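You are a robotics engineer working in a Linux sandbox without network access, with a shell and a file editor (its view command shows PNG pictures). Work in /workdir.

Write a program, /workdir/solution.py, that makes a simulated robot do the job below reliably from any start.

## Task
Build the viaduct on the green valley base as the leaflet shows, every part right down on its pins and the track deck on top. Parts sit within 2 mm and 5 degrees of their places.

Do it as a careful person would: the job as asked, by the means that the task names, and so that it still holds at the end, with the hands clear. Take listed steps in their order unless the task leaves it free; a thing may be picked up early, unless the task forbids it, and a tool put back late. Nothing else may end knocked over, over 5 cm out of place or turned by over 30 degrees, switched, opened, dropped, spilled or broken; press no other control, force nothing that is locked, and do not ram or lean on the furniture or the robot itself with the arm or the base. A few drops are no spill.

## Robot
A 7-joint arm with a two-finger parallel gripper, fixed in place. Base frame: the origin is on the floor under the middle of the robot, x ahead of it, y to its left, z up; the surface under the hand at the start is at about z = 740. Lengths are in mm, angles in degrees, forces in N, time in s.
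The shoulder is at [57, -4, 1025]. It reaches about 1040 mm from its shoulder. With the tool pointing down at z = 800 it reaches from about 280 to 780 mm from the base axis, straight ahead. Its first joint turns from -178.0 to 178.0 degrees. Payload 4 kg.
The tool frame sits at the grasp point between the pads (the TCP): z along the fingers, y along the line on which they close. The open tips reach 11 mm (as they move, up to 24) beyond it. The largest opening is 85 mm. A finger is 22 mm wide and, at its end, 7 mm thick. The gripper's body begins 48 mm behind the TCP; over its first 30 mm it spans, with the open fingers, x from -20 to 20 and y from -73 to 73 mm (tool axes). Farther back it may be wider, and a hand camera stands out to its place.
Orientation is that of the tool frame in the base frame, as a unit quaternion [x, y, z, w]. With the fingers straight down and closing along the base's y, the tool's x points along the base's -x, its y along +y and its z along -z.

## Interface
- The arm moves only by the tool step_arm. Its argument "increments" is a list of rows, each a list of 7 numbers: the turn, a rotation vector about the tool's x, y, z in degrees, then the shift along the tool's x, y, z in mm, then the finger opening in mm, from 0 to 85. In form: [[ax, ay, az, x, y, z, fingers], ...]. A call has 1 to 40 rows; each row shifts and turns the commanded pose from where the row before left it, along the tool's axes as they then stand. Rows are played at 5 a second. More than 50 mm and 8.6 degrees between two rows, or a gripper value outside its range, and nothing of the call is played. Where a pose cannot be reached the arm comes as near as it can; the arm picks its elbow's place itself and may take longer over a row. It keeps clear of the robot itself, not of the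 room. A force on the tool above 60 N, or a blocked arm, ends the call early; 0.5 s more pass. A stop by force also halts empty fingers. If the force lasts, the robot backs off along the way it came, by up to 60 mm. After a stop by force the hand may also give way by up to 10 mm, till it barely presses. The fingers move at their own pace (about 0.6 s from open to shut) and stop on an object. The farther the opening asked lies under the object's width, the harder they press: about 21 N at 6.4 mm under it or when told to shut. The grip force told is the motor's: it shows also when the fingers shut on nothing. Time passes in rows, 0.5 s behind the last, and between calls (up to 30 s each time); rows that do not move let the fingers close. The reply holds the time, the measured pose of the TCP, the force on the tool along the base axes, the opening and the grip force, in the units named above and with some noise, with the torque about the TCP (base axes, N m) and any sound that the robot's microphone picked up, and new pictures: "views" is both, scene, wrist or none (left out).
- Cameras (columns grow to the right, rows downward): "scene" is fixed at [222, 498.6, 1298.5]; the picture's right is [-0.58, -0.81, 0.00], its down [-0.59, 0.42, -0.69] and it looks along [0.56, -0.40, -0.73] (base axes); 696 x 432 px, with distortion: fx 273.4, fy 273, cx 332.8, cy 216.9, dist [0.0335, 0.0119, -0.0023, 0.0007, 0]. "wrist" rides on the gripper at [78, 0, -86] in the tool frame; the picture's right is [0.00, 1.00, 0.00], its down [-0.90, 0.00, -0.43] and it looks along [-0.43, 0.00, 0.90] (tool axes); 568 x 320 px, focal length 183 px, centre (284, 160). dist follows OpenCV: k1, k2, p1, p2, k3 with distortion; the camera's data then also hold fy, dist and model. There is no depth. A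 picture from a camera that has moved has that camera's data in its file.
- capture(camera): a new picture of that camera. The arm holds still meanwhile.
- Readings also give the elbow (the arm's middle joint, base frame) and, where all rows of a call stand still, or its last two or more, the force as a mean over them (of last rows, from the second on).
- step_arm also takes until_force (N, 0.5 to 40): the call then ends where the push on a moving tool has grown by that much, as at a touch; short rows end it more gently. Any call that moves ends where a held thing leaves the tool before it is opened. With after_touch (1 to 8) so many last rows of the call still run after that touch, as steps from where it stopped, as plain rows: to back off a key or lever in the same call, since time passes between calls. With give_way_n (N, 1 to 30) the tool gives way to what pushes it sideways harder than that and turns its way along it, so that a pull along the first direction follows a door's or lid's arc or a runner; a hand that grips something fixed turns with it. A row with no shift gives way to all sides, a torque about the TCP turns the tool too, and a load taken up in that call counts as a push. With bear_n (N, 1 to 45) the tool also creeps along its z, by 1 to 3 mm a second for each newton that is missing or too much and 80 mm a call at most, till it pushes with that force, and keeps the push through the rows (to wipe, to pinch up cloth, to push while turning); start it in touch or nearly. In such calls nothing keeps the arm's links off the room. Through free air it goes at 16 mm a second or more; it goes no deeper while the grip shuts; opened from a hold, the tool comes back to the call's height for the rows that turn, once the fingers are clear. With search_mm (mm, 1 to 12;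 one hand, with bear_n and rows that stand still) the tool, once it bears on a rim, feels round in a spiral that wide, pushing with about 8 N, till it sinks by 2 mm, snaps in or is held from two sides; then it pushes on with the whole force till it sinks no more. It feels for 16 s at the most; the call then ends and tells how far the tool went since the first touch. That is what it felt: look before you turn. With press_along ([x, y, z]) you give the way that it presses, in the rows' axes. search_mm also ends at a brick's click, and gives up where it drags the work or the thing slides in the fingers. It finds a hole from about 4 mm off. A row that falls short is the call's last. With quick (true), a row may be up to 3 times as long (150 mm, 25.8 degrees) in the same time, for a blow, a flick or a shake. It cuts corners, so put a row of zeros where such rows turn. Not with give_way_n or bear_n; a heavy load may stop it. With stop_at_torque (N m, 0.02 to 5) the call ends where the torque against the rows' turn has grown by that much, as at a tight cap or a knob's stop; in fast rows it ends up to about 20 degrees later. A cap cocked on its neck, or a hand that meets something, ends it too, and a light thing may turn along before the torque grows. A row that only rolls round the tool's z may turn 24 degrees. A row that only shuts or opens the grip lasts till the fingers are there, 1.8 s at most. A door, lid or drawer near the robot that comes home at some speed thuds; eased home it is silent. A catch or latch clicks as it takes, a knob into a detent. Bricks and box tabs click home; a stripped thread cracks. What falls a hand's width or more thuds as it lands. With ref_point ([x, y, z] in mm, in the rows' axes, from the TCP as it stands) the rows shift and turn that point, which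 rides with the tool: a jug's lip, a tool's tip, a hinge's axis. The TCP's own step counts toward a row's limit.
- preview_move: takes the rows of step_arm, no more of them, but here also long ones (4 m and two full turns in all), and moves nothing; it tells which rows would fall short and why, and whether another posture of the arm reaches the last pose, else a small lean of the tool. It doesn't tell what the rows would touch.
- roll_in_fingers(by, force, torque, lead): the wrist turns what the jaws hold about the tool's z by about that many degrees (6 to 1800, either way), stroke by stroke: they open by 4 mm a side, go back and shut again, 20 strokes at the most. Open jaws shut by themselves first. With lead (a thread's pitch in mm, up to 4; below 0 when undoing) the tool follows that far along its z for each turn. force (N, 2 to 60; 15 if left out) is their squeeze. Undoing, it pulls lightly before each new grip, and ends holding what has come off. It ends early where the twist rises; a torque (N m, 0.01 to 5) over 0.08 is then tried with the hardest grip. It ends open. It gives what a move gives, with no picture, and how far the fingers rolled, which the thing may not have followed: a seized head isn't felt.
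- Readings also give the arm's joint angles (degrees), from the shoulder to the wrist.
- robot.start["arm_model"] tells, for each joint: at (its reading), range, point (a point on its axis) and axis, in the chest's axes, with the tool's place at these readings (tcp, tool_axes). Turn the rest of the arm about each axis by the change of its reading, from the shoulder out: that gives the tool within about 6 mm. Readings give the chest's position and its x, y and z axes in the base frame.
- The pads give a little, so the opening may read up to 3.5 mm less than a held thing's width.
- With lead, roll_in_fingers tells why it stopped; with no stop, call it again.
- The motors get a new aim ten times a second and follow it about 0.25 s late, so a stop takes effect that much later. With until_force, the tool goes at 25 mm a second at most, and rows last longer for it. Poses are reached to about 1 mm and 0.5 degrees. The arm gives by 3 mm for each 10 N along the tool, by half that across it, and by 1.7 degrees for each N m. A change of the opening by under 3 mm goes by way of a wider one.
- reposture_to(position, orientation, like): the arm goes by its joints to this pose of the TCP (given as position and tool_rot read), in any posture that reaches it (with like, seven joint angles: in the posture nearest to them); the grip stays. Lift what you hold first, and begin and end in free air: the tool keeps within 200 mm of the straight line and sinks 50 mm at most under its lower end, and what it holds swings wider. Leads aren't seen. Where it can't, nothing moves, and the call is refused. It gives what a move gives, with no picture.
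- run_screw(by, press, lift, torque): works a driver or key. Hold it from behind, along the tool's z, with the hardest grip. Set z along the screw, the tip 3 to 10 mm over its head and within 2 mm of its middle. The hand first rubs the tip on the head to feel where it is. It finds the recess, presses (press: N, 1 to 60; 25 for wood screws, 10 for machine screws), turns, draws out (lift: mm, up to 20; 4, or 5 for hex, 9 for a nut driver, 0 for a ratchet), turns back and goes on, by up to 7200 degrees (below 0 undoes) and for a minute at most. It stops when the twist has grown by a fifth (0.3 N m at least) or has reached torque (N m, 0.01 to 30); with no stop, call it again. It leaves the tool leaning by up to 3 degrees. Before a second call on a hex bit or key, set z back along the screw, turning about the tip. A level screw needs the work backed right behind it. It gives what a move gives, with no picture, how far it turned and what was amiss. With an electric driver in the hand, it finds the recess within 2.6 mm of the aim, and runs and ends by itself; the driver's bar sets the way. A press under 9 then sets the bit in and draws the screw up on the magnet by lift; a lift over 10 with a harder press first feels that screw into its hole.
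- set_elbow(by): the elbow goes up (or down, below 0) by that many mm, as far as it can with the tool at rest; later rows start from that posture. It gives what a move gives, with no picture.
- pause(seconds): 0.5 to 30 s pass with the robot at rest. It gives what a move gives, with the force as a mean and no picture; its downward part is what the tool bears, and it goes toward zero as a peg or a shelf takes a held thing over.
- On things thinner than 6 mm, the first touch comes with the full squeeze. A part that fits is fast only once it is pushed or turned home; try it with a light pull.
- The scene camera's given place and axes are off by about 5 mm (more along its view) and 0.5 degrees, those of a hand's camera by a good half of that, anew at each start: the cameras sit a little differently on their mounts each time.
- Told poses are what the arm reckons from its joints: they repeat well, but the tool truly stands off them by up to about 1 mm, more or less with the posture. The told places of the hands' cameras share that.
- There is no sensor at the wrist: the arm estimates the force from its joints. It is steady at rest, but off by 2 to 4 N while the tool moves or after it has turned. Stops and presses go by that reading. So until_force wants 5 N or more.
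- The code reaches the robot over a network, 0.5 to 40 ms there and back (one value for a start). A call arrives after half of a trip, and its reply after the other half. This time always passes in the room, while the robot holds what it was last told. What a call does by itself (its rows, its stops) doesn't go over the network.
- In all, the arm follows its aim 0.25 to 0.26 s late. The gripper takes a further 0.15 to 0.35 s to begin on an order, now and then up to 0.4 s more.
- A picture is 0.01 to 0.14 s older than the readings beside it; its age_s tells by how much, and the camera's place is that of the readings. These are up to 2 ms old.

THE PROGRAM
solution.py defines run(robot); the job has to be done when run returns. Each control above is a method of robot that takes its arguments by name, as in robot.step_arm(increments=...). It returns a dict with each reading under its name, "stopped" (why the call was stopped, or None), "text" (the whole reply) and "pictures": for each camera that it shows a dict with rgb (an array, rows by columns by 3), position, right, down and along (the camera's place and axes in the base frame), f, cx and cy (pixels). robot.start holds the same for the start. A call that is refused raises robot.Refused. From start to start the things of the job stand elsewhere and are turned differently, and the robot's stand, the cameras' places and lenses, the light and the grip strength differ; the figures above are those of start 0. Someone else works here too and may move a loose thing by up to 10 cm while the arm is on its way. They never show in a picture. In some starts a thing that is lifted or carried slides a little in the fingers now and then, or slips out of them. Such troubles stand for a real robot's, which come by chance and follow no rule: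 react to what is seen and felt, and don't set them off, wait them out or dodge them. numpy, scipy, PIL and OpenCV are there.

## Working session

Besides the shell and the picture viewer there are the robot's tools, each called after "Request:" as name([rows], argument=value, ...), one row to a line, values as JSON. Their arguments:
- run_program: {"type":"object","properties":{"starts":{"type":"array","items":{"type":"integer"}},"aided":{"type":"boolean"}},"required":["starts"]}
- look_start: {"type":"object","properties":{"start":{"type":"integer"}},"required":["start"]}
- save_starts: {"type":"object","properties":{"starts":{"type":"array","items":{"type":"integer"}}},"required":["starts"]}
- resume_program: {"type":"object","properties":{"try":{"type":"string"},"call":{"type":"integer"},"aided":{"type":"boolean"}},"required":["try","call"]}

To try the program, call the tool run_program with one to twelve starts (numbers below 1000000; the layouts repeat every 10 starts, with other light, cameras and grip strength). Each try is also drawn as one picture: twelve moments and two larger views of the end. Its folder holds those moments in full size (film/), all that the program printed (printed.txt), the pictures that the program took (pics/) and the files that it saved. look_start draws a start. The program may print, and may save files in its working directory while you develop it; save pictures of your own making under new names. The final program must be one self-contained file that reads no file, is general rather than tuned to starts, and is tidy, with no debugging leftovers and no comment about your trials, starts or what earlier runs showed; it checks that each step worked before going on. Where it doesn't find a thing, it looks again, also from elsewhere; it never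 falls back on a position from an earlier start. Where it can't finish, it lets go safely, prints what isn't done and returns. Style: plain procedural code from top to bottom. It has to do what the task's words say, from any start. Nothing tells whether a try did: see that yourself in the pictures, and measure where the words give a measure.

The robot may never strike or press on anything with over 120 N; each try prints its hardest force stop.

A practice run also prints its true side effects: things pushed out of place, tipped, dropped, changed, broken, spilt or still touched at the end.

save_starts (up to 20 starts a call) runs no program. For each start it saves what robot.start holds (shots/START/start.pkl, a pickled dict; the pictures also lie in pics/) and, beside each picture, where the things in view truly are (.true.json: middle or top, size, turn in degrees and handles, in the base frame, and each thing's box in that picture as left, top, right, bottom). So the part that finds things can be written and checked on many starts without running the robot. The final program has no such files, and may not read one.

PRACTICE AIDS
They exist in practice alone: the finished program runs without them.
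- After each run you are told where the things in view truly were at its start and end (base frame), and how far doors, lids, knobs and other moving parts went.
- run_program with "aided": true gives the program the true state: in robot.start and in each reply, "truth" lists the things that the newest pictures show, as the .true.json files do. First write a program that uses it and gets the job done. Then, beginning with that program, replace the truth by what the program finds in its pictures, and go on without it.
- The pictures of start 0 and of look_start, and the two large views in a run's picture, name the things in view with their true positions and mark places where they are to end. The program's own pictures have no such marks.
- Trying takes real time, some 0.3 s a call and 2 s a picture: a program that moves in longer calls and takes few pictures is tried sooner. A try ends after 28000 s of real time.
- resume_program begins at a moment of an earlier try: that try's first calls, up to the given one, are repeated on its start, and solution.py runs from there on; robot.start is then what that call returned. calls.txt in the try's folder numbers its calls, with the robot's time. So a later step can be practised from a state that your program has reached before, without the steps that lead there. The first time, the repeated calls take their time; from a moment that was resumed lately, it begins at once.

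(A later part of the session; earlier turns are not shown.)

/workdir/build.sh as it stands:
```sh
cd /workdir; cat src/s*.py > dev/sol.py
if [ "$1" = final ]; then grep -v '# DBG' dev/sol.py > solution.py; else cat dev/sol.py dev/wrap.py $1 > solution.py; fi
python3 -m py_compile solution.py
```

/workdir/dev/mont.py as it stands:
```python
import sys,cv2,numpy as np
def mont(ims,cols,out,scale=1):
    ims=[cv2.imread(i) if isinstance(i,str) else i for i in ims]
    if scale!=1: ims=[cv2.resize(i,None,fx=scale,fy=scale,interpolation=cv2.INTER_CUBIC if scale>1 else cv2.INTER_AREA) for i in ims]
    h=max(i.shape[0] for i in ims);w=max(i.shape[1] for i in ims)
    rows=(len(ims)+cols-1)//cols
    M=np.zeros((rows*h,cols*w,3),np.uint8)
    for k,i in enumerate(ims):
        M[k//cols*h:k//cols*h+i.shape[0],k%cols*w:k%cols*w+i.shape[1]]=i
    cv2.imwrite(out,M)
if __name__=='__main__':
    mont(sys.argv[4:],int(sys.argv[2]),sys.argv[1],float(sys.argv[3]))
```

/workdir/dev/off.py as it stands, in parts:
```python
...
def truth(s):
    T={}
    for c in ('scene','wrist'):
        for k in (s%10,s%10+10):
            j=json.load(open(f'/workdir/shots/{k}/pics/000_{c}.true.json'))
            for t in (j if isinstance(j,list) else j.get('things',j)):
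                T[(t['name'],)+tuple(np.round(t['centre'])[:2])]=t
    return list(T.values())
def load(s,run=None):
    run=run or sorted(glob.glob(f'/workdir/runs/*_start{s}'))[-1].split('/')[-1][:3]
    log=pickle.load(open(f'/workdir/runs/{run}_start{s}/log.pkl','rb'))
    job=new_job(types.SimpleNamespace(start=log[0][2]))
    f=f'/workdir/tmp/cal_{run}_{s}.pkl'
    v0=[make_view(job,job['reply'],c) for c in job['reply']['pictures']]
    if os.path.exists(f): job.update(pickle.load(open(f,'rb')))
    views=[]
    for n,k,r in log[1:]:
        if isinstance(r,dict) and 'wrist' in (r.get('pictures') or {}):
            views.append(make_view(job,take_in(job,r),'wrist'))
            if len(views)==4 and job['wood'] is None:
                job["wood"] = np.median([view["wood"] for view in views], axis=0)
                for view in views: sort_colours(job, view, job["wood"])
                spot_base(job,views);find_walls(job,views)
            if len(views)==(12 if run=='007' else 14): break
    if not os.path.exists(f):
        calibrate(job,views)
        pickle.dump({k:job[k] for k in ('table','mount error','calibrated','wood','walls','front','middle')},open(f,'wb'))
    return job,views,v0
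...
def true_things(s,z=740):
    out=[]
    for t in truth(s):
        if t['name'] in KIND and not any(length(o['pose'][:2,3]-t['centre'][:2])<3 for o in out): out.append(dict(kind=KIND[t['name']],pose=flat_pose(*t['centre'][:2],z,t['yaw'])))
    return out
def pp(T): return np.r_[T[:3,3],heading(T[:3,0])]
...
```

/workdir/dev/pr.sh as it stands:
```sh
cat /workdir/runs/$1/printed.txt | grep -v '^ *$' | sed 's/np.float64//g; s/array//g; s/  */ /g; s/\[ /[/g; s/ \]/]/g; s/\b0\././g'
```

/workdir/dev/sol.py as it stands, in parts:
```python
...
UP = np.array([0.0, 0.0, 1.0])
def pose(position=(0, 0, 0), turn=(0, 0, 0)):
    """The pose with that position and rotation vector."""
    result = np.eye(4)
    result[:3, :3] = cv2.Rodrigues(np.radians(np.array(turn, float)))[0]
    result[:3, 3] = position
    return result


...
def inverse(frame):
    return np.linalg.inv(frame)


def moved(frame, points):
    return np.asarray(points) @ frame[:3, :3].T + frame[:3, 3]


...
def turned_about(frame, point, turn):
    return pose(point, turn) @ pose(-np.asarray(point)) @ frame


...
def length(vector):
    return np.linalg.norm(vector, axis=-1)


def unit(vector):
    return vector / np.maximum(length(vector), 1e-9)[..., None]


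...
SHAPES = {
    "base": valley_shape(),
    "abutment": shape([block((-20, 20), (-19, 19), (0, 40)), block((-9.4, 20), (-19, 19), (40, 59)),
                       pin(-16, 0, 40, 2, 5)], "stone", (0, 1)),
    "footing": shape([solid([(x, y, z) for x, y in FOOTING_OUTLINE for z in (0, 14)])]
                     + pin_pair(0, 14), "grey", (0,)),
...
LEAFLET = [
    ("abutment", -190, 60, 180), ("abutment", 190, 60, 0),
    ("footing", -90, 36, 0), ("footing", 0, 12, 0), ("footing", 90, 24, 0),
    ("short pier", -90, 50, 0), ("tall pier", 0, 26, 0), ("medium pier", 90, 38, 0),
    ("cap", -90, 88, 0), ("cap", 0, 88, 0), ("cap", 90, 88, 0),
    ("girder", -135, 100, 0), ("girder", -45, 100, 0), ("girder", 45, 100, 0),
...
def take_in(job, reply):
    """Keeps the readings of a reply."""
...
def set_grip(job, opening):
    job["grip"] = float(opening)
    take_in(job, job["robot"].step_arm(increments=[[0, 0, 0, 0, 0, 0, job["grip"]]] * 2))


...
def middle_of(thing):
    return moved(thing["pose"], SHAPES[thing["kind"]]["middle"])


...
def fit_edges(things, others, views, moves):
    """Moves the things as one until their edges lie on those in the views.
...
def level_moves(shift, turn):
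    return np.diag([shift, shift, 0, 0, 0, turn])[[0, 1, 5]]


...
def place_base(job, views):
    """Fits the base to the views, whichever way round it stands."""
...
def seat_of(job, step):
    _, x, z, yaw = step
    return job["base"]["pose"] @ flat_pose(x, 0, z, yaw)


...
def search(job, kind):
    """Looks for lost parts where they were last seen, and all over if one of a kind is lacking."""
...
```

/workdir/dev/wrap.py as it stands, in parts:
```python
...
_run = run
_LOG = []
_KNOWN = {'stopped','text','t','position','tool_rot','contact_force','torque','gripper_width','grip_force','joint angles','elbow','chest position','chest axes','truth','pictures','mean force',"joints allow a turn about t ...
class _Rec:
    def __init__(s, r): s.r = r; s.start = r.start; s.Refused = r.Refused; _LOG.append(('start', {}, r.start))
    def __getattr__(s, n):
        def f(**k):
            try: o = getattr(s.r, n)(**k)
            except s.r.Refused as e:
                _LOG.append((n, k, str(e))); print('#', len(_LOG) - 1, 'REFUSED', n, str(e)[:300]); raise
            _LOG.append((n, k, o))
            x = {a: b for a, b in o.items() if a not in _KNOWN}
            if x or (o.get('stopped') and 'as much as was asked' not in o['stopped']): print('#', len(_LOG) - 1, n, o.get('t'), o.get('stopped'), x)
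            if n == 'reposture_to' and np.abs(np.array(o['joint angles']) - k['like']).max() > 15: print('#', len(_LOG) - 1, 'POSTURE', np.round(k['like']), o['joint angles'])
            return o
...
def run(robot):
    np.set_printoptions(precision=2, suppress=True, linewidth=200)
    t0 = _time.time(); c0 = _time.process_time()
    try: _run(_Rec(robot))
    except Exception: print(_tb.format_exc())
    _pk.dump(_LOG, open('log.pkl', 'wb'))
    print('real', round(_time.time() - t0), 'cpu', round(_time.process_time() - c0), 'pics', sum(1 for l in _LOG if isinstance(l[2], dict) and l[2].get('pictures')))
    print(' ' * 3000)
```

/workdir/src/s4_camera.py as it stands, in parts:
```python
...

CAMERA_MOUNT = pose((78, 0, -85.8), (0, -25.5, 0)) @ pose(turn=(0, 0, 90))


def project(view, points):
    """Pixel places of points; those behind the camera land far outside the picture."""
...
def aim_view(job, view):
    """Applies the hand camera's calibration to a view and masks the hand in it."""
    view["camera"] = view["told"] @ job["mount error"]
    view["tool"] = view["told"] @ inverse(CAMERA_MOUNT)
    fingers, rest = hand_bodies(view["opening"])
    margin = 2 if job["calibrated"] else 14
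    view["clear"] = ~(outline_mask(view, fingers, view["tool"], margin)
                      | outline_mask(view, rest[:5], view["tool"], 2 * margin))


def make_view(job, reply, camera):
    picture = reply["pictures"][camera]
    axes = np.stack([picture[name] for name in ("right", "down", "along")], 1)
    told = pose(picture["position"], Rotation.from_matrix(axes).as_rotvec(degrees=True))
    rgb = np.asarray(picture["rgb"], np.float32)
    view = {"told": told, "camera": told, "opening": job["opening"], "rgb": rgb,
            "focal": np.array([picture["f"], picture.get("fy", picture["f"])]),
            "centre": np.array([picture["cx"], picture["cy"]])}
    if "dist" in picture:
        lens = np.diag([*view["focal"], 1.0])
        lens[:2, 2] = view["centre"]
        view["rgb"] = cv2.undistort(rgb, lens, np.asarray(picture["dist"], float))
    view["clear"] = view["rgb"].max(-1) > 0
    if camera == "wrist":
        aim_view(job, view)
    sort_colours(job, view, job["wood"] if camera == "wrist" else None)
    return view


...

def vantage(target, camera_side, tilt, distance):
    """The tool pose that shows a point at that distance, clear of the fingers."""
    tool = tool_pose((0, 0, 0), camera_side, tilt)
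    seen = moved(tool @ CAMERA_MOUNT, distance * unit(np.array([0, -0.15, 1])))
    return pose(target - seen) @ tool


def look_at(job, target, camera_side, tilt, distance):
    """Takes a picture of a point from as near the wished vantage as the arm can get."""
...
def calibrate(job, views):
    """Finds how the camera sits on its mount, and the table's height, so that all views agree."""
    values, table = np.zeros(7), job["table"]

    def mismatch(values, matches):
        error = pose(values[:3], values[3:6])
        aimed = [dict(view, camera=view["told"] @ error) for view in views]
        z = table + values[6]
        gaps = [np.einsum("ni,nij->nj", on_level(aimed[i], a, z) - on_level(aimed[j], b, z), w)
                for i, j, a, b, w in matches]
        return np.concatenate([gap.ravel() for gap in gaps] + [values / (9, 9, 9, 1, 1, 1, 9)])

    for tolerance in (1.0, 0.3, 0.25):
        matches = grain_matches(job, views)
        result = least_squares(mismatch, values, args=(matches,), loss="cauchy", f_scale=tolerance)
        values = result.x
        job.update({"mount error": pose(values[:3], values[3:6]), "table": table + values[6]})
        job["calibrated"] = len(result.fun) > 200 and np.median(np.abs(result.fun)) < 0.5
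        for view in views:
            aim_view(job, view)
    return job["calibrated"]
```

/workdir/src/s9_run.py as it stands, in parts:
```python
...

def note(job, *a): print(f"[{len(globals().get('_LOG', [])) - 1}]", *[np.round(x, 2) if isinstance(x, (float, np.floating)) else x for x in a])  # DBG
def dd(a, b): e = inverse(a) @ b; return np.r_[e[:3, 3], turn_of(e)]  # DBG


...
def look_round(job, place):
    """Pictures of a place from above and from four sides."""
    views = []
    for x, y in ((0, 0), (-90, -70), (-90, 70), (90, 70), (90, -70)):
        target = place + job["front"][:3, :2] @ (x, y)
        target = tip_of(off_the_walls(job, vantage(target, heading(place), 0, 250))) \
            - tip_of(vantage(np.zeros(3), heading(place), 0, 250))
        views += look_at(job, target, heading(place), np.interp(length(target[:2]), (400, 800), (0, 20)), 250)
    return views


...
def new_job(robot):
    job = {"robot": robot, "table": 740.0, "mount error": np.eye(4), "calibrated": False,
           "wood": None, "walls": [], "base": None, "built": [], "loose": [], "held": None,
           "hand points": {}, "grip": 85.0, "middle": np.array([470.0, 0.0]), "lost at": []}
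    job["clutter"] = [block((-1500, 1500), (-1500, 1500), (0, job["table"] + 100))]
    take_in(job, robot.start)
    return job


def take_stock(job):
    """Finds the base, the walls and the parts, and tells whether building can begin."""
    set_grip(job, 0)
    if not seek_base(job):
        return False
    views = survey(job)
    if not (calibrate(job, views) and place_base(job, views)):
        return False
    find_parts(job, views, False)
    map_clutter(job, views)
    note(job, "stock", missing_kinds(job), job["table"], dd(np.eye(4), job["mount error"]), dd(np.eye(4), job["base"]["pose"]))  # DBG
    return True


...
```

```bash
cd /workdir; python3 - <<'EOF'
p='src/s4_camera.py';s=open(p).read()
s=s.replace('''    view["camera"] = view["told"] @ job["mount error"]
    view["tool"] = view["told"] @ inverse(CAMERA_MOUNT)
''','''    view["camera"] = view["tool"] @ job["mount"]
''')
s=s.replace('''def make_view(job, reply, camera):
    picture = reply["pictures"][camera]
    axes = np.stack([picture[name] for name in ("right", "down", "along")], 1)
    told = pose(picture["position"], Rotation.from_matrix(axes).as_rotvec(degrees=True))
    rgb = np.asarray(picture["rgb"], np.float32)
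    view = {"told": told, "camera": told, "opening": job["opening"], "rgb": rgb,
''','''def told_pose(picture):
    axes = np.stack([picture[name] for name in ("right", "down", "along")], 1)
    return pose(picture["position"], Rotation.from_matrix(axes).as_rotvec(degrees=True))


def make_view(job, reply, camera):
    picture = reply["pictures"][camera]
    rgb = np.asarray(picture["rgb"], np.float32)
    view = {"tool": job["tool"], "camera": told_pose(picture), "opening": job["opening"], "rgb": rgb,
''')
s=s.replace('''    values, table = np.zeros(7), job["table"]
''','''    values, table, mount = np.zeros(7), job["table"], job["mount"]
''').replace('''camera=view["told"] @ error)''','''camera=view["tool"] @ mount @ error)''').replace('''job.update({"mount error": pose(values[:3], values[3:6]), "table": table + values[6]})''','''job.update(mount=mount @ pose(values[:3], values[3:6]), table=table + values[6])''')
s=s.replace('''CAMERA_MOUNT = pose((78, 0, -85.8), (0, -25.5, 0)) @ pose(turn=(0, 0, 90))


''','').replace("def vantage(target,","def vantage(job, target,").replace("tool @ CAMERA_MOUNT",'tool @ job["mount"]').replace("vantage(target,","vantage(job, target,")
open(p,'w').write(s)
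p='src/s9_run.py';s=open(p).read()
s=s.replace('"mount error": np.eye(4), ','').replace('''    take_in(job, robot.start)
''','''    take_in(job, robot.start)
    job["mount"] = inverse(job["tool"]) @ told_pose(robot.start["pictures"]["wrist"])
''').replace('dd(np.eye(4), job["mount error"])','job["mount"][:3, 3]').replace("vantage(target,","vantage(job, target,").replace("vantage(np.zeros","vantage(job, np.zeros")
s=s.replace('''def note(job, *a): print(''','''def note(job, *a): a[0] == "STEP" and "_keep" in globals() and _keep(job); print(''')
open(p,'w').write(s)
p='dev/wrap.py';s=open(p).read()
s=s.replace("_LOG = []\n","""_LOG = []
_JOBS = {}
def _keep(job): _JOBS[len(_LOG) - 1] = _pk.dumps({k: v for k, v in job.items() if k not in ('robot', 'reply', 'hand points', 'dbg', 'dbg2')})
def _restore(robot, text):
    import base64, zlib
    job = _pk.loads(zlib.decompress(base64.b64decode(text))); job.update({'robot': robot, 'hand points': {}}); take_in(job, robot.start); return job
""").replace("_pk.dump(_LOG, open('log.pkl', 'wb'))","_pk.dump(_LOG, open('log.pkl', 'wb')); _pk.dump(_JOBS, open('jobs.pkl', 'wb'))")
s=s.replace("if a not in _KNOWN}","if a not in _KNOWN and 'as much as was asked' not in (o.get('stopped') or '')}")
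open(p,'w').write(s)
p='dev/off.py';s=open(p).read()
s=s.replace("'mount error'","'mount'")
s+='''
def emb(job):
    import base64,zlib
    return base64.b64encode(zlib.compress(job if isinstance(job,bytes) else pickle.dumps({k: v for k, v in job.items() if k not in ('robot', 'reply', 'hand points', 'dbg', 'dbg2')}))).decode()
def getlog(r): return pickle.load(open(f'/workdir/runs/{r}/log.pkl','rb'))
def getview(job,log,i,c='wrist'): return make_view(job,take_in(job,log[i][2]),c)
'''
open(p,'w').write(s)
EOF
rm tmp/cal_*; bash build.sh; cd dev; grep -m3 '^# .* step_arm' ../runs/009_start1/printed.txt | cut -c1-400; bash pr.sh 009_start0 | sed -n '/STEP (.deck/,$p' | cut -c1-100 | grep -v lowered; bash pr.sh 009_start0 | grep -A3 -m1 'STEP (.girder'; cat > t13.py <<'EOF'
from off import *
print([ (t['name'],t['size'],t['foot_top_z']) for t in truth(0) if 'deck' in t['name'] or 'girder' in t['name']][-2:])
for s in (0,1,4):
    job,views,v0=load(s,'009');place_base(job,views);print(job['table'],job['mount'][:3,3],pp(job['base']['pose']))
    job['built']=[dict(kind=st[0],pose=seat_of(job,st)) for st in LEAFLET];job['clutter']=[]
    open(f'../tmp/emb{s}.txt','w').write(emb(job))
EOF
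python3 t13.py; cd ..; cat > dev/x2.py <<EOF
def _run(robot):
    job=_restore(robot,'$(cat tmp/emb0.txt)');job['grip']=0;set_grip(job,0)
    B=job['base']['pose']
    for x in (-180,0,180):
        look_at(job,moved(B,(x,0,115)),0,65,170)
        look_at(job,moved(B,(x,0,120)),0,20,170)
EOF
bash build.sh dev/x2.py
```

```text
# 58 step_arm 145.2 stopped in row 7: the force on the tool changed by as much as was asked; the commanded pose now lies on the row's line, as far along as the tool got {'stopped in row 7': "the force on the tool changed by as much as was asked; the commanded pose now lies on the row's line, as far along as the tool got"}
# 87 step_arm 181.5 stopped in row 6: the force on the tool changed by as much as was asked; the commanded pose now lies on the row's line, as far along as the tool got {'stopped in row 6': "the force on the tool changed by as much as was asked; the commanded pose now lies on the row's line, as far along as the tool got"}
# 92 step_arm 186.7 stopped in row 7: the force on the tool changed by as much as was asked; the commanded pose now lies on the row's line, as far along as the tool got {'stopped in row 7': "the force on the tool changed by as much as was asked; the commanded pose now lies on the row's line, as far along as the tool got"}
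[523] STEP ('deck', 0, 109, 0) True ('deck', ([535.14, -56.26, 748.97]), (.8))
[527] look deck [-. -.23 . . . -.05] .85 235.15
[537] grip 28.9 29.2 20.9 [-.02 .01 .13 .3 .39 -.18] [-.8, .1, 1.4]
[537] in hand [.02 -.12 . -. -. -.23] .75 116.67
[537] in hand [-.1 -.32 .46 -. .64 .] .7 118.33
[543] in hand [-.19 -.05 . . -. -.23] .75 116.67
[543] in hand [-.03 -.32 . -. .21 -.] .71 118.33
[543] seat [3.69 .26 .06 . . .06] .88 60.98
# 548 step_arm 840.8 stopped in row 6: the force on the tool changed by as much as was asked; the co
# 553 step_arm 845.4 stopped in row 6: the force on the tool changed by as much as was asked; the co
# 558 step_arm 850.2 stopped in row 6: the force on the tool changed by as much as was asked; the co
# 563 step_arm 854.9 stopped in row 6: the force on the tool changed by as much as was asked; the co
# 573 step_arm 864.0 stopped in row 6: the force on the tool changed by as much as was asked; the co
[579] in hand [.03 -.08 . . -. -.21] .74 116.67
[579] in hand [-.01 -.3 .32 -. .06 -.] .71 118.33
[583] seat [-.27 .49 -.38 . . .08] .84 332.25
[583] check [-. .04 1.06 . . .05] .89 201.32
real 1023 cpu 110 pics 111
[380] STEP ('girder', -135, 100, 0) True ('girder', ([422. , -110.15, 748.47]), (.7))
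[383] look girder [-.08 .07 . . . -.15] .88 86.06
[393] grip .0 23.2 16.7 [.1 .23 -.74 .2 .21 .53] [.0, .8, -.2]
[407] searched 5 [] [('girder', ([408.19, -59.65, 748.47]), ([., ., 1.]), (.8978332602345248))]
[('girder span', [89.0, 23.0, 16.0], [740.0, 756.0]), ('track deck', [360.0, 29.0, 17.0], [740.0, 757.0])]
739.2139781946822 [ 72.67  -0.26 -87.46] [770.31 -58.02 739.21 -90.03]
741.5941725553708 [ 77.19  -0.76 -90.18] [719.1   41.69 741.59 -90.06]
741.4804449451997 [ 75.36   0.62 -85.21] [719.28  43.07 741.48 -89.97]
```

Request:
resume_program(try="009_start0", call=583)

```text
start 0: the program ran to its end; ended at 931 s after 26 calls; force stops 0; side effects: none; picture: runs/011_start0/film.png
truly, at the start (base frame, mm): stone abutment middle [608.0, -347.0, 771.0], turned 78.0 degrees; stone abutment middle [449.0, 127.0, 771.0], turned 11.0 degrees; pier footing middle [418.0, -9.0, 751.0], turned -155.0 degrees; short stone pier middle [540.0, -313.0, 763.0], turned -162.0 degrees; pier cap middle [437.0, 64.0, 748.0], turned -19.0 degrees; pier footing middle [491.0, 247.0, 751.0], turned 87.0 degrees; tall stone pier middle [664.0, -215.0, 775.0], turned 65.0 degrees; pier cap middle [642.0, -42.0, 748.0], turned -87.0 degrees; pier footing middle [691.0, 41.0, 751.0], turned 82.0 degrees; medium stone pier middle [688.0, -117.0, 769.0], turned -159.0 degrees; pier cap middle [591.0, -92.0, 748.0], turned 100.0 degrees; girder span middle [713.0, 231.0, 748.0], turned 14.0 degrees; girder span middle [588.0, 90.0, 748.0], turned -96.0 degrees; girder span middle [438.0, -189.0, 748.0], turned 24.0 degrees; girder span middle [421.0, -110.0, 748.0], turned -158.0 degrees; track deck middle [535.0, -56.0, 748.0], turned -91.0 degrees
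truly, at the end (base frame, mm): stone abutment middle [770.0, -247.0, 831.0], turned -90.0 degrees; stone abutment middle [770.0, 133.0, 831.0], turned 91.0 degrees; pier footing middle [770.0, -57.0, 763.0], turned -90.0 degrees; short stone pier middle [770.0, 33.0, 813.0], turned 90.0 degrees; pier cap middle [771.0, 33.0, 836.0], turned -91.0 degrees; pier footing middle [770.0, 33.0, 787.0], turned 90.0 degrees; tall stone pier middle [771.0, -57.0, 801.0], turned 90.0 degrees; pier cap middle [771.0, -147.0, 836.0], turned -91.0 degrees; pier footing middle [770.0, -147.0, 775.0], turned 90.0 degrees; medium stone pier middle [771.0, -147.0, 807.0], turned 90.0 degrees; pier cap middle [771.0, -58.0, 836.0], turned -90.0 degrees; girder span middle [771.0, -12.0, 848.0], turned 90.0 degrees; girder span middle [770.0, -192.0, 848.0], turned -90.0 degrees; girder span middle [771.0, 78.0, 848.0], turned 90.0 degrees; girder span middle [771.0, -103.0, 848.0], turned -90.0 degrees; track deck middle [770.0, -57.0, 857.0], turned 90.0 degrees
```

```bash
cd /workdir; python3 - <<'EOF'
p='src/s4_camera.py';s=open(p).read()
s=s.replace('''        result = least_squares(mismatch, values, args=(matches,), loss="cauchy", f_scale=tolerance)
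''','''        as_told = tolerance < 1 and abs(values[6]) < 3
        limits = np.array([30, 30, 30, 5, 5, 5, 0.2 if as_told else 40])
        result = least_squares(mismatch, np.clip(values, -0.9 * limits, 0.9 * limits), args=(matches,),
                               bounds=(-limits, limits), loss="cauchy", f_scale=tolerance)
''')
open(p,'w').write(s)
EOF
rm tmp/cal_*; bash build.sh; cd dev; python3 mont.py ../tmp/a.png 2 1.2 $(ls ../runs/011_start0/pics/*wrist.png | tail -6 | head -4); cat > t14.py <<'EOF'
from off import *
import re
def fitp(t,oth,v,mv):
    ch,sh,am=fit_edges([t],oth,[v],mv);return ch@t['pose']
R=[]
for s in (0,1,4):
    job,views,v0=load(s,'009');place_base(job,views);log=getlog(f'009_start{s}');txt=open(f'../runs/009_start{s}/printed.txt').read();print(job['table'],job['mount'][:3,3],pp(job['base']['pose']))
    T=true_things(s,job['table'])
    for blk in txt.split('STEP ')[1:]:
        if 'check' not in blk: continue
        step=eval(blk[:blk.index(')')+1]);mid=np.array(eval(re.search(r'array\((.*?)\)',blk)[1]));g=lambda w:[int(x) for x in re.findall(r'\[(\d+)\] +'+w,blk)]
        t=min(T,key=lambda t:length(middle_of(t)-mid))
        if length(middle_of(t)-mid)<5:
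            vl,vg,vp,vs=(getview(job,log,i) for i in (g('look')[0],g('grip')[0],g('seat')[0],g('in hand')[-1]))
            P=fitp(t,[job['base']],vl,level_moves(3,1));A=inverse(vg['tool'])@P
            ax=np.abs(A[1,:2]).argmax();A=turned_about(A,moved(A,SHAPES[t['kind']]['middle']),np.degrees(np.cross(A[:3,ax],(0,np.sign(A[1,ax]),0))));y=moved(A,SHAPES[t['kind']]['middle'])[1];A[1,3]-=y*(abs(y)<3)
            h=dict(t,pose=vp['tool']@A);x,yy,z=vp['tool'][:3,:3].T;tu=np.degrees(4/SHAPES[t['kind']]['size'].max())
            B=inverse(vp['tool'])@fitp(h,[],vp,level_moves(1.5,tu/3));C=inverse(vp['tool'])@fitp(h,[],vp,[[*3*x,0,0,0],[*yy,0,0,0],[*3*z,0,0,0],[0,0,0,*tu*yy]])
            S0=seat_of(job,step);S1=fit_edges([job['base']]+job['built'],[h],[vp],np.diag([1,1,1,0,0,.15])[[0,1,2,5]])[0]@S0
            F=vs['tool'].copy();F[:3,0]=unit(F[:3,0]*(1,1,0));F[:3,2]=UP;F=F[:3,:3]
            e=[(vs['tool']@H)[:3,3]@F-S[:3,3]@F for H,S in ((A,S0),(A,S1),(B,S1),(C,S1))];R.append(e)
            print(t['kind'][:5],round(y,1),*[x.round(1) for x in e])
        job['built'].append(dict(kind=step[0],pose=seat_of(job,step)))
print(np.mean(R,0),np.std(R,0))
EOF
python3 t14.py | sed 's/  */ /g; s/\b0\././g'
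```

```text
739.8 [ 72.48 -.48 -87.93] [770.12 -58.08 739.8 -90.02]
abutm .2 [-. -.2 .3] [ .2 -.1 .6] [-.1 -.2 .6] [-.1 -. -.7]
footi .2 [-.3 .4 -.1] [-. .4 -.3] [-.1 .5 -.3] [.1 .5 .1]
footi 1.3 [-.7 -.1 . ] [-.6 -.5 -.5] [-.4 -.4 -.5] [-.3 -.4 -.4]
footi -.0 [-.5 .5 . ] [-.3 .4 -.6] [-.2 .4 -.6] [-.1 .4 -.2]
short -.8 [ .2 -.2 .2] [ .3 -.5 -.2] [-.2 -.3 -.2] [-.4 -.4 .1]
tall -.1 [-.1 .4 .6] [.1 .5 . ] [.1 .6 . ] [-.4 .6 -1.2]
mediu -1.0 [ .5 .2 -.2] [ .9 -. -.5] [ .4 .1 -.5] [ .2 .1 -.3]
cap -.8 [-.5 -.6 -.1] [-.3 -.5 -1. ] [-.5 -.5 -1. ] [-.3 -.5 -.8]
cap .2 [ .4 -.2 -.3] [ .5 -. -.7] [ .3 .1 -.7] [ .4 .1 -.5]
cap .0 [-.6 -.5 .1] [-.5 -.4 -.1] [ . -.4 -.2] [-. -.4 -.4]
girde -.0 [. 1.3 . ] [ .3 1.3 -.2] [-.1 1.3 -.2] [. 1.3 . ]
girde -.3 [ . .9 -.7] [-.1 .4 -.8] [-.5 .4 -.8] [-.5 .5 -.8]
girde .4 [-.7 -. -.1] [-.3 . -.1] [ .1 -. -.1] [.1 . .3]
deck -.7 [ 1.5 -.8 -.1] [ .9 -1. -.2] [ .9 -1. -.2] [ 1. -.8 -.3]
740.2 [ 77.84 -.75 -89.17] [719.61 41.47 740.2 -90.09]
abutm -.1 [.8 .4 .2] [-.1 . 1. ] [-1. .6 1. ] [ .2 -. 2. ]
abutm -.2 [-.8 -.6 . ] [-.6 -.3 -.2] [-.9 -.1 -.2] [-1. -.1 -1.2]
footi .6 [-.2 -.3 -.3] [-.4 .2 .4] [-.2 .3 .4] [-.4 .3 .1]
footi .6 [ .5 -.1 -.1] [-.3 .1 -.1] [-.4 .2 -.1] [-.6 .2 -.5]
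footi -.4 [-.1 -.2 .1] [-.5 -.2 .5] [-.1 -.1 .5] [-.2 -.1 .3]
short -.4 [-.1 .3 .1] [-.8 .1 .3] [.2 .3 .3] [-.9 .3 -.3]
tall -.9 [ .8 .7 -. ] [.1 .4 .9] [.1 .5 .9] [-.6 .5 .1]
mediu -.4 [-.7 -.2 -.1] [-1.2 -.4 .4] [-.9 -.3 .4] [-5.2 -.4 -2.6]
cap .4 [-1.1 -.6 -.2] [-.6 -.4 -.1] [-.5 -.4 -.1] [-1.3 -.3 -1.1]
cap -.1 [-.7 -1.2 -.2] [-.4 -.9 . ] [-.3 -.7 . ] [-.4 -.7 -.3]
cap -.5 [-.2 -.5 -.2] [-.5 -.3 .3] [-.4 -.2 .3] [-.5 -.2 -.2]
girde -1.4 [-.9 -.6 -.4] [-. -.6 -.2] [-.5 -.5 -.2] [-.7 -.6 -.5]
girde -.9 [-.6 -.9 -.9] [ .1 -.4 .1] [-.4 -.3 .1] [-.5 -.3 -.2]
girde -.8 [-.7 -1.1 -.8] [-.2 -.8 -.3] [-.8 -.7 -.3] [-1.2 -.6 -1.1]
girde .3 [-1.1 -1.4 -.2] [-.4 -.6 .9] [ .4 -.6 .9] [ . -.5 .1]
740.1999999999999 [ 75.94 .43 -84.28] [719.78 43.08 740.2 -89.97]
abutm .9 [-.3 -.3 -.1] [-.5 -.3 .3] [-.1 -.5 .3] [ .2 -.2 .6]
abutm -.4 [-.5 .2 .1] [-1.4 .6 -1.7] [-.8 .8 -1.7] [-.7 .9 -2.2]
footi -.5 [ .2 -.1 .1] [-. -.1 -. ] [-.3 .1 -. ] [.4 .1 1.1]
footi -.8 [-. . -.1] [-.5 .1 -.5] [-.9 .3 -.5] [-.3 .3 .6]
footi -.4 [ .1 -. -.2] [-. -.3 -.6] [-.2 -.1 -.6] [ .4 -.1 . ]
short -1.7 [-.2 -.1 .1] [-.5 -. .1] [-1. .1 .1] [-1.8 -. -1.4]
tall -1.1 [ .2 -.3 .2] [ .2 -.5 -.3] [ . -.3 -.3] [-1.7 -.5 -2.2]
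mediu -.4 [-.6 -.2 .5] [-.8 -.2 .1] [-.8 -.2 .1] [-1.9 -.3 -1.2]
cap .2 [-.5 -.9 .1] [-.2 -.9 -. ] [-.7 -.7 -. ] [ .8 -.7 1.7]
cap -.9 [-.2 -.7 -.4] [-.6 -.8 -.6] [-.7 -.7 -.6] [-.2 -.7 .1]
cap 1.6 [-1.1 -.2 -.5] [-1.4 -.3 -.9] [-.9 -.1 -.9] [-.9 -.1 .4]
[[-.22 -.2 -.09]
 [-.26 -.16 -.13]
 [-.31 -.07 -.13]
 [-.48 -.07 -.32]] [[.55 .55 .3 ]
 [.5 .46 .54]
 [.44 .47 .54]
 [.98 .45 .92]]
```

View /workdir/tmp/a.png

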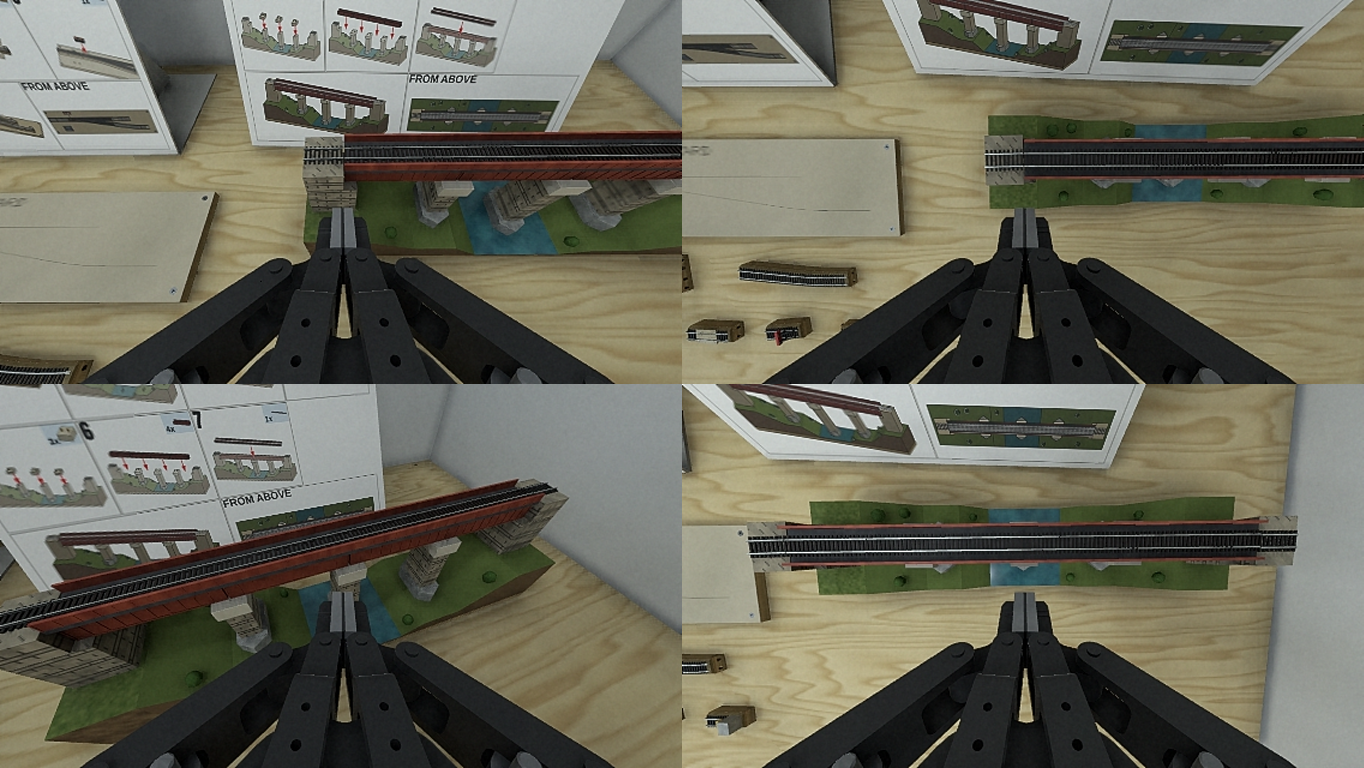

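```bash
cd /workdir && ls . src dev runs && wc -l src/* && cat build.sh && cat dev/wrap.py
```

```text
.:
__pycache__
build.sh
dev
pics
runs
shots
solution.py
src
start0
tmp

dev:
cal0.py
col0.py
explib.py
fit0.py
fitb.py
geo.py
hand0.py
m0.py
mont.py
off.py
pr.sh
sol.py
t1.py
t10.py
t11.py
t12.py
t13.py
t14.py
t2.py
t3.py
t4.py
t5.py
t6.py
t7.py
t8.py
t9.py
wrap.py
x1.py
x2.py

runs:
002_start1
003_start0
004_start0
005_start0
006_start7
007_start0
007_start1
007_start19
007_start2
007_start3
007_start4
007_start5
007_start6
007_start7
007_start8
008_start11
008_start14
008_start16
008_start17
009_start0
009_start1
009_start4
010_start0
011_start0

src:
s1_shapes.py
s2_arm.py
s3_move.py
s4_camera.py
s5_fit.py
s6_survey.py
s7_find.py
s8_plan.py
s9_run.py
  265 src/s1_shapes.py
   89 src/s2_arm.py
  189 src/s3_move.py
  227 src/s4_camera.py
  146 src/s5_fit.py
  127 src/s6_survey.py
  180 src/s7_find.py
  193 src/s8_plan.py
  259 src/s9_run.py
 1675 total
cd /workdir; cat src/s*.py > dev/sol.py
if [ "$1" = final ]; then grep -v '# DBG' dev/sol.py > solution.py; else cat dev/sol.py dev/wrap.py $1 > solution.py; fi
python3 -m py_compile solution.py


# ======== development wrapper
import pickle as _pk, time as _time, traceback as _tb
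_run = run
_LOG = []
_JOBS = {}
def _keep(job): _JOBS[len(_LOG) - 1] = _pk.dumps({k: v for k, v in job.items() if k not in ('robot', 'reply', 'hand points', 'dbg', 'dbg2')})
def _restore(robot, text):
    import base64, zlib
    job = _pk.loads(zlib.decompress(base64.b64decode(text))); job.update({'robot': robot, 'hand points': {}}); take_in(job, robot.start); return job
_KNOWN = {'stopped','text','t','position','tool_rot','contact_force','torque','gripper_width','grip_force','joint angles','elbow','chest position','chest axes','truth','pictures','mean force',"joints allow a turn about the tool's z of"}
class _Rec:
    def __init__(s, r): s.r = r; s.start = r.start; s.Refused = r.Refused; _LOG.append(('start', {}, r.start))
    def __getattr__(s, n):
        def f(**k):
            try: o = getattr(s.r, n)(**k)
            except s.r.Refused as e:
                _LOG.append((n, k, str(e))); print('#', len(_LOG) - 1, 'REFUSED', n, str(e)[:300]); raise
            _LOG.append((n, k, o))
            x = {a: b for a, b in o.items() if a not in _KNOWN and 'as much as was asked' not in (o.get('stopped') or '')}
            if x or (o.get('stopped') and 'as much as was asked' not in o['stopped']): print('#', len(_LOG) - 1, n, o.get('t'), o.get('stopped'), x)
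            if n == 'reposture_to' and np.abs(np.array(o['joint angles']) - k['like']).max() > 15: print('#', len(_LOG) - 1, 'POSTURE', np.round(k['like']), o['joint angles'])
            return o
        return f
def run(robot):
    np.set_printoptions(precision=2, suppress=True, linewidth=200)
    t0 = _time.time(); c0 = _time.process_time()
    try: _run(_Rec(robot))
    except Exception: print(_tb.format_exc())
    _pk.dump(_LOG, open('log.pkl', 'wb')); _pk.dump(_JOBS, open('jobs.pkl', 'wb'))
    print('real', round(_time.time() - t0), 'cpu', round(_time.process_time() - c0), 'pics', sum(1 for l in _LOG if isinstance(l[2], dict) and l[2].get('pictures')))
    print(' ' * 3000)
```

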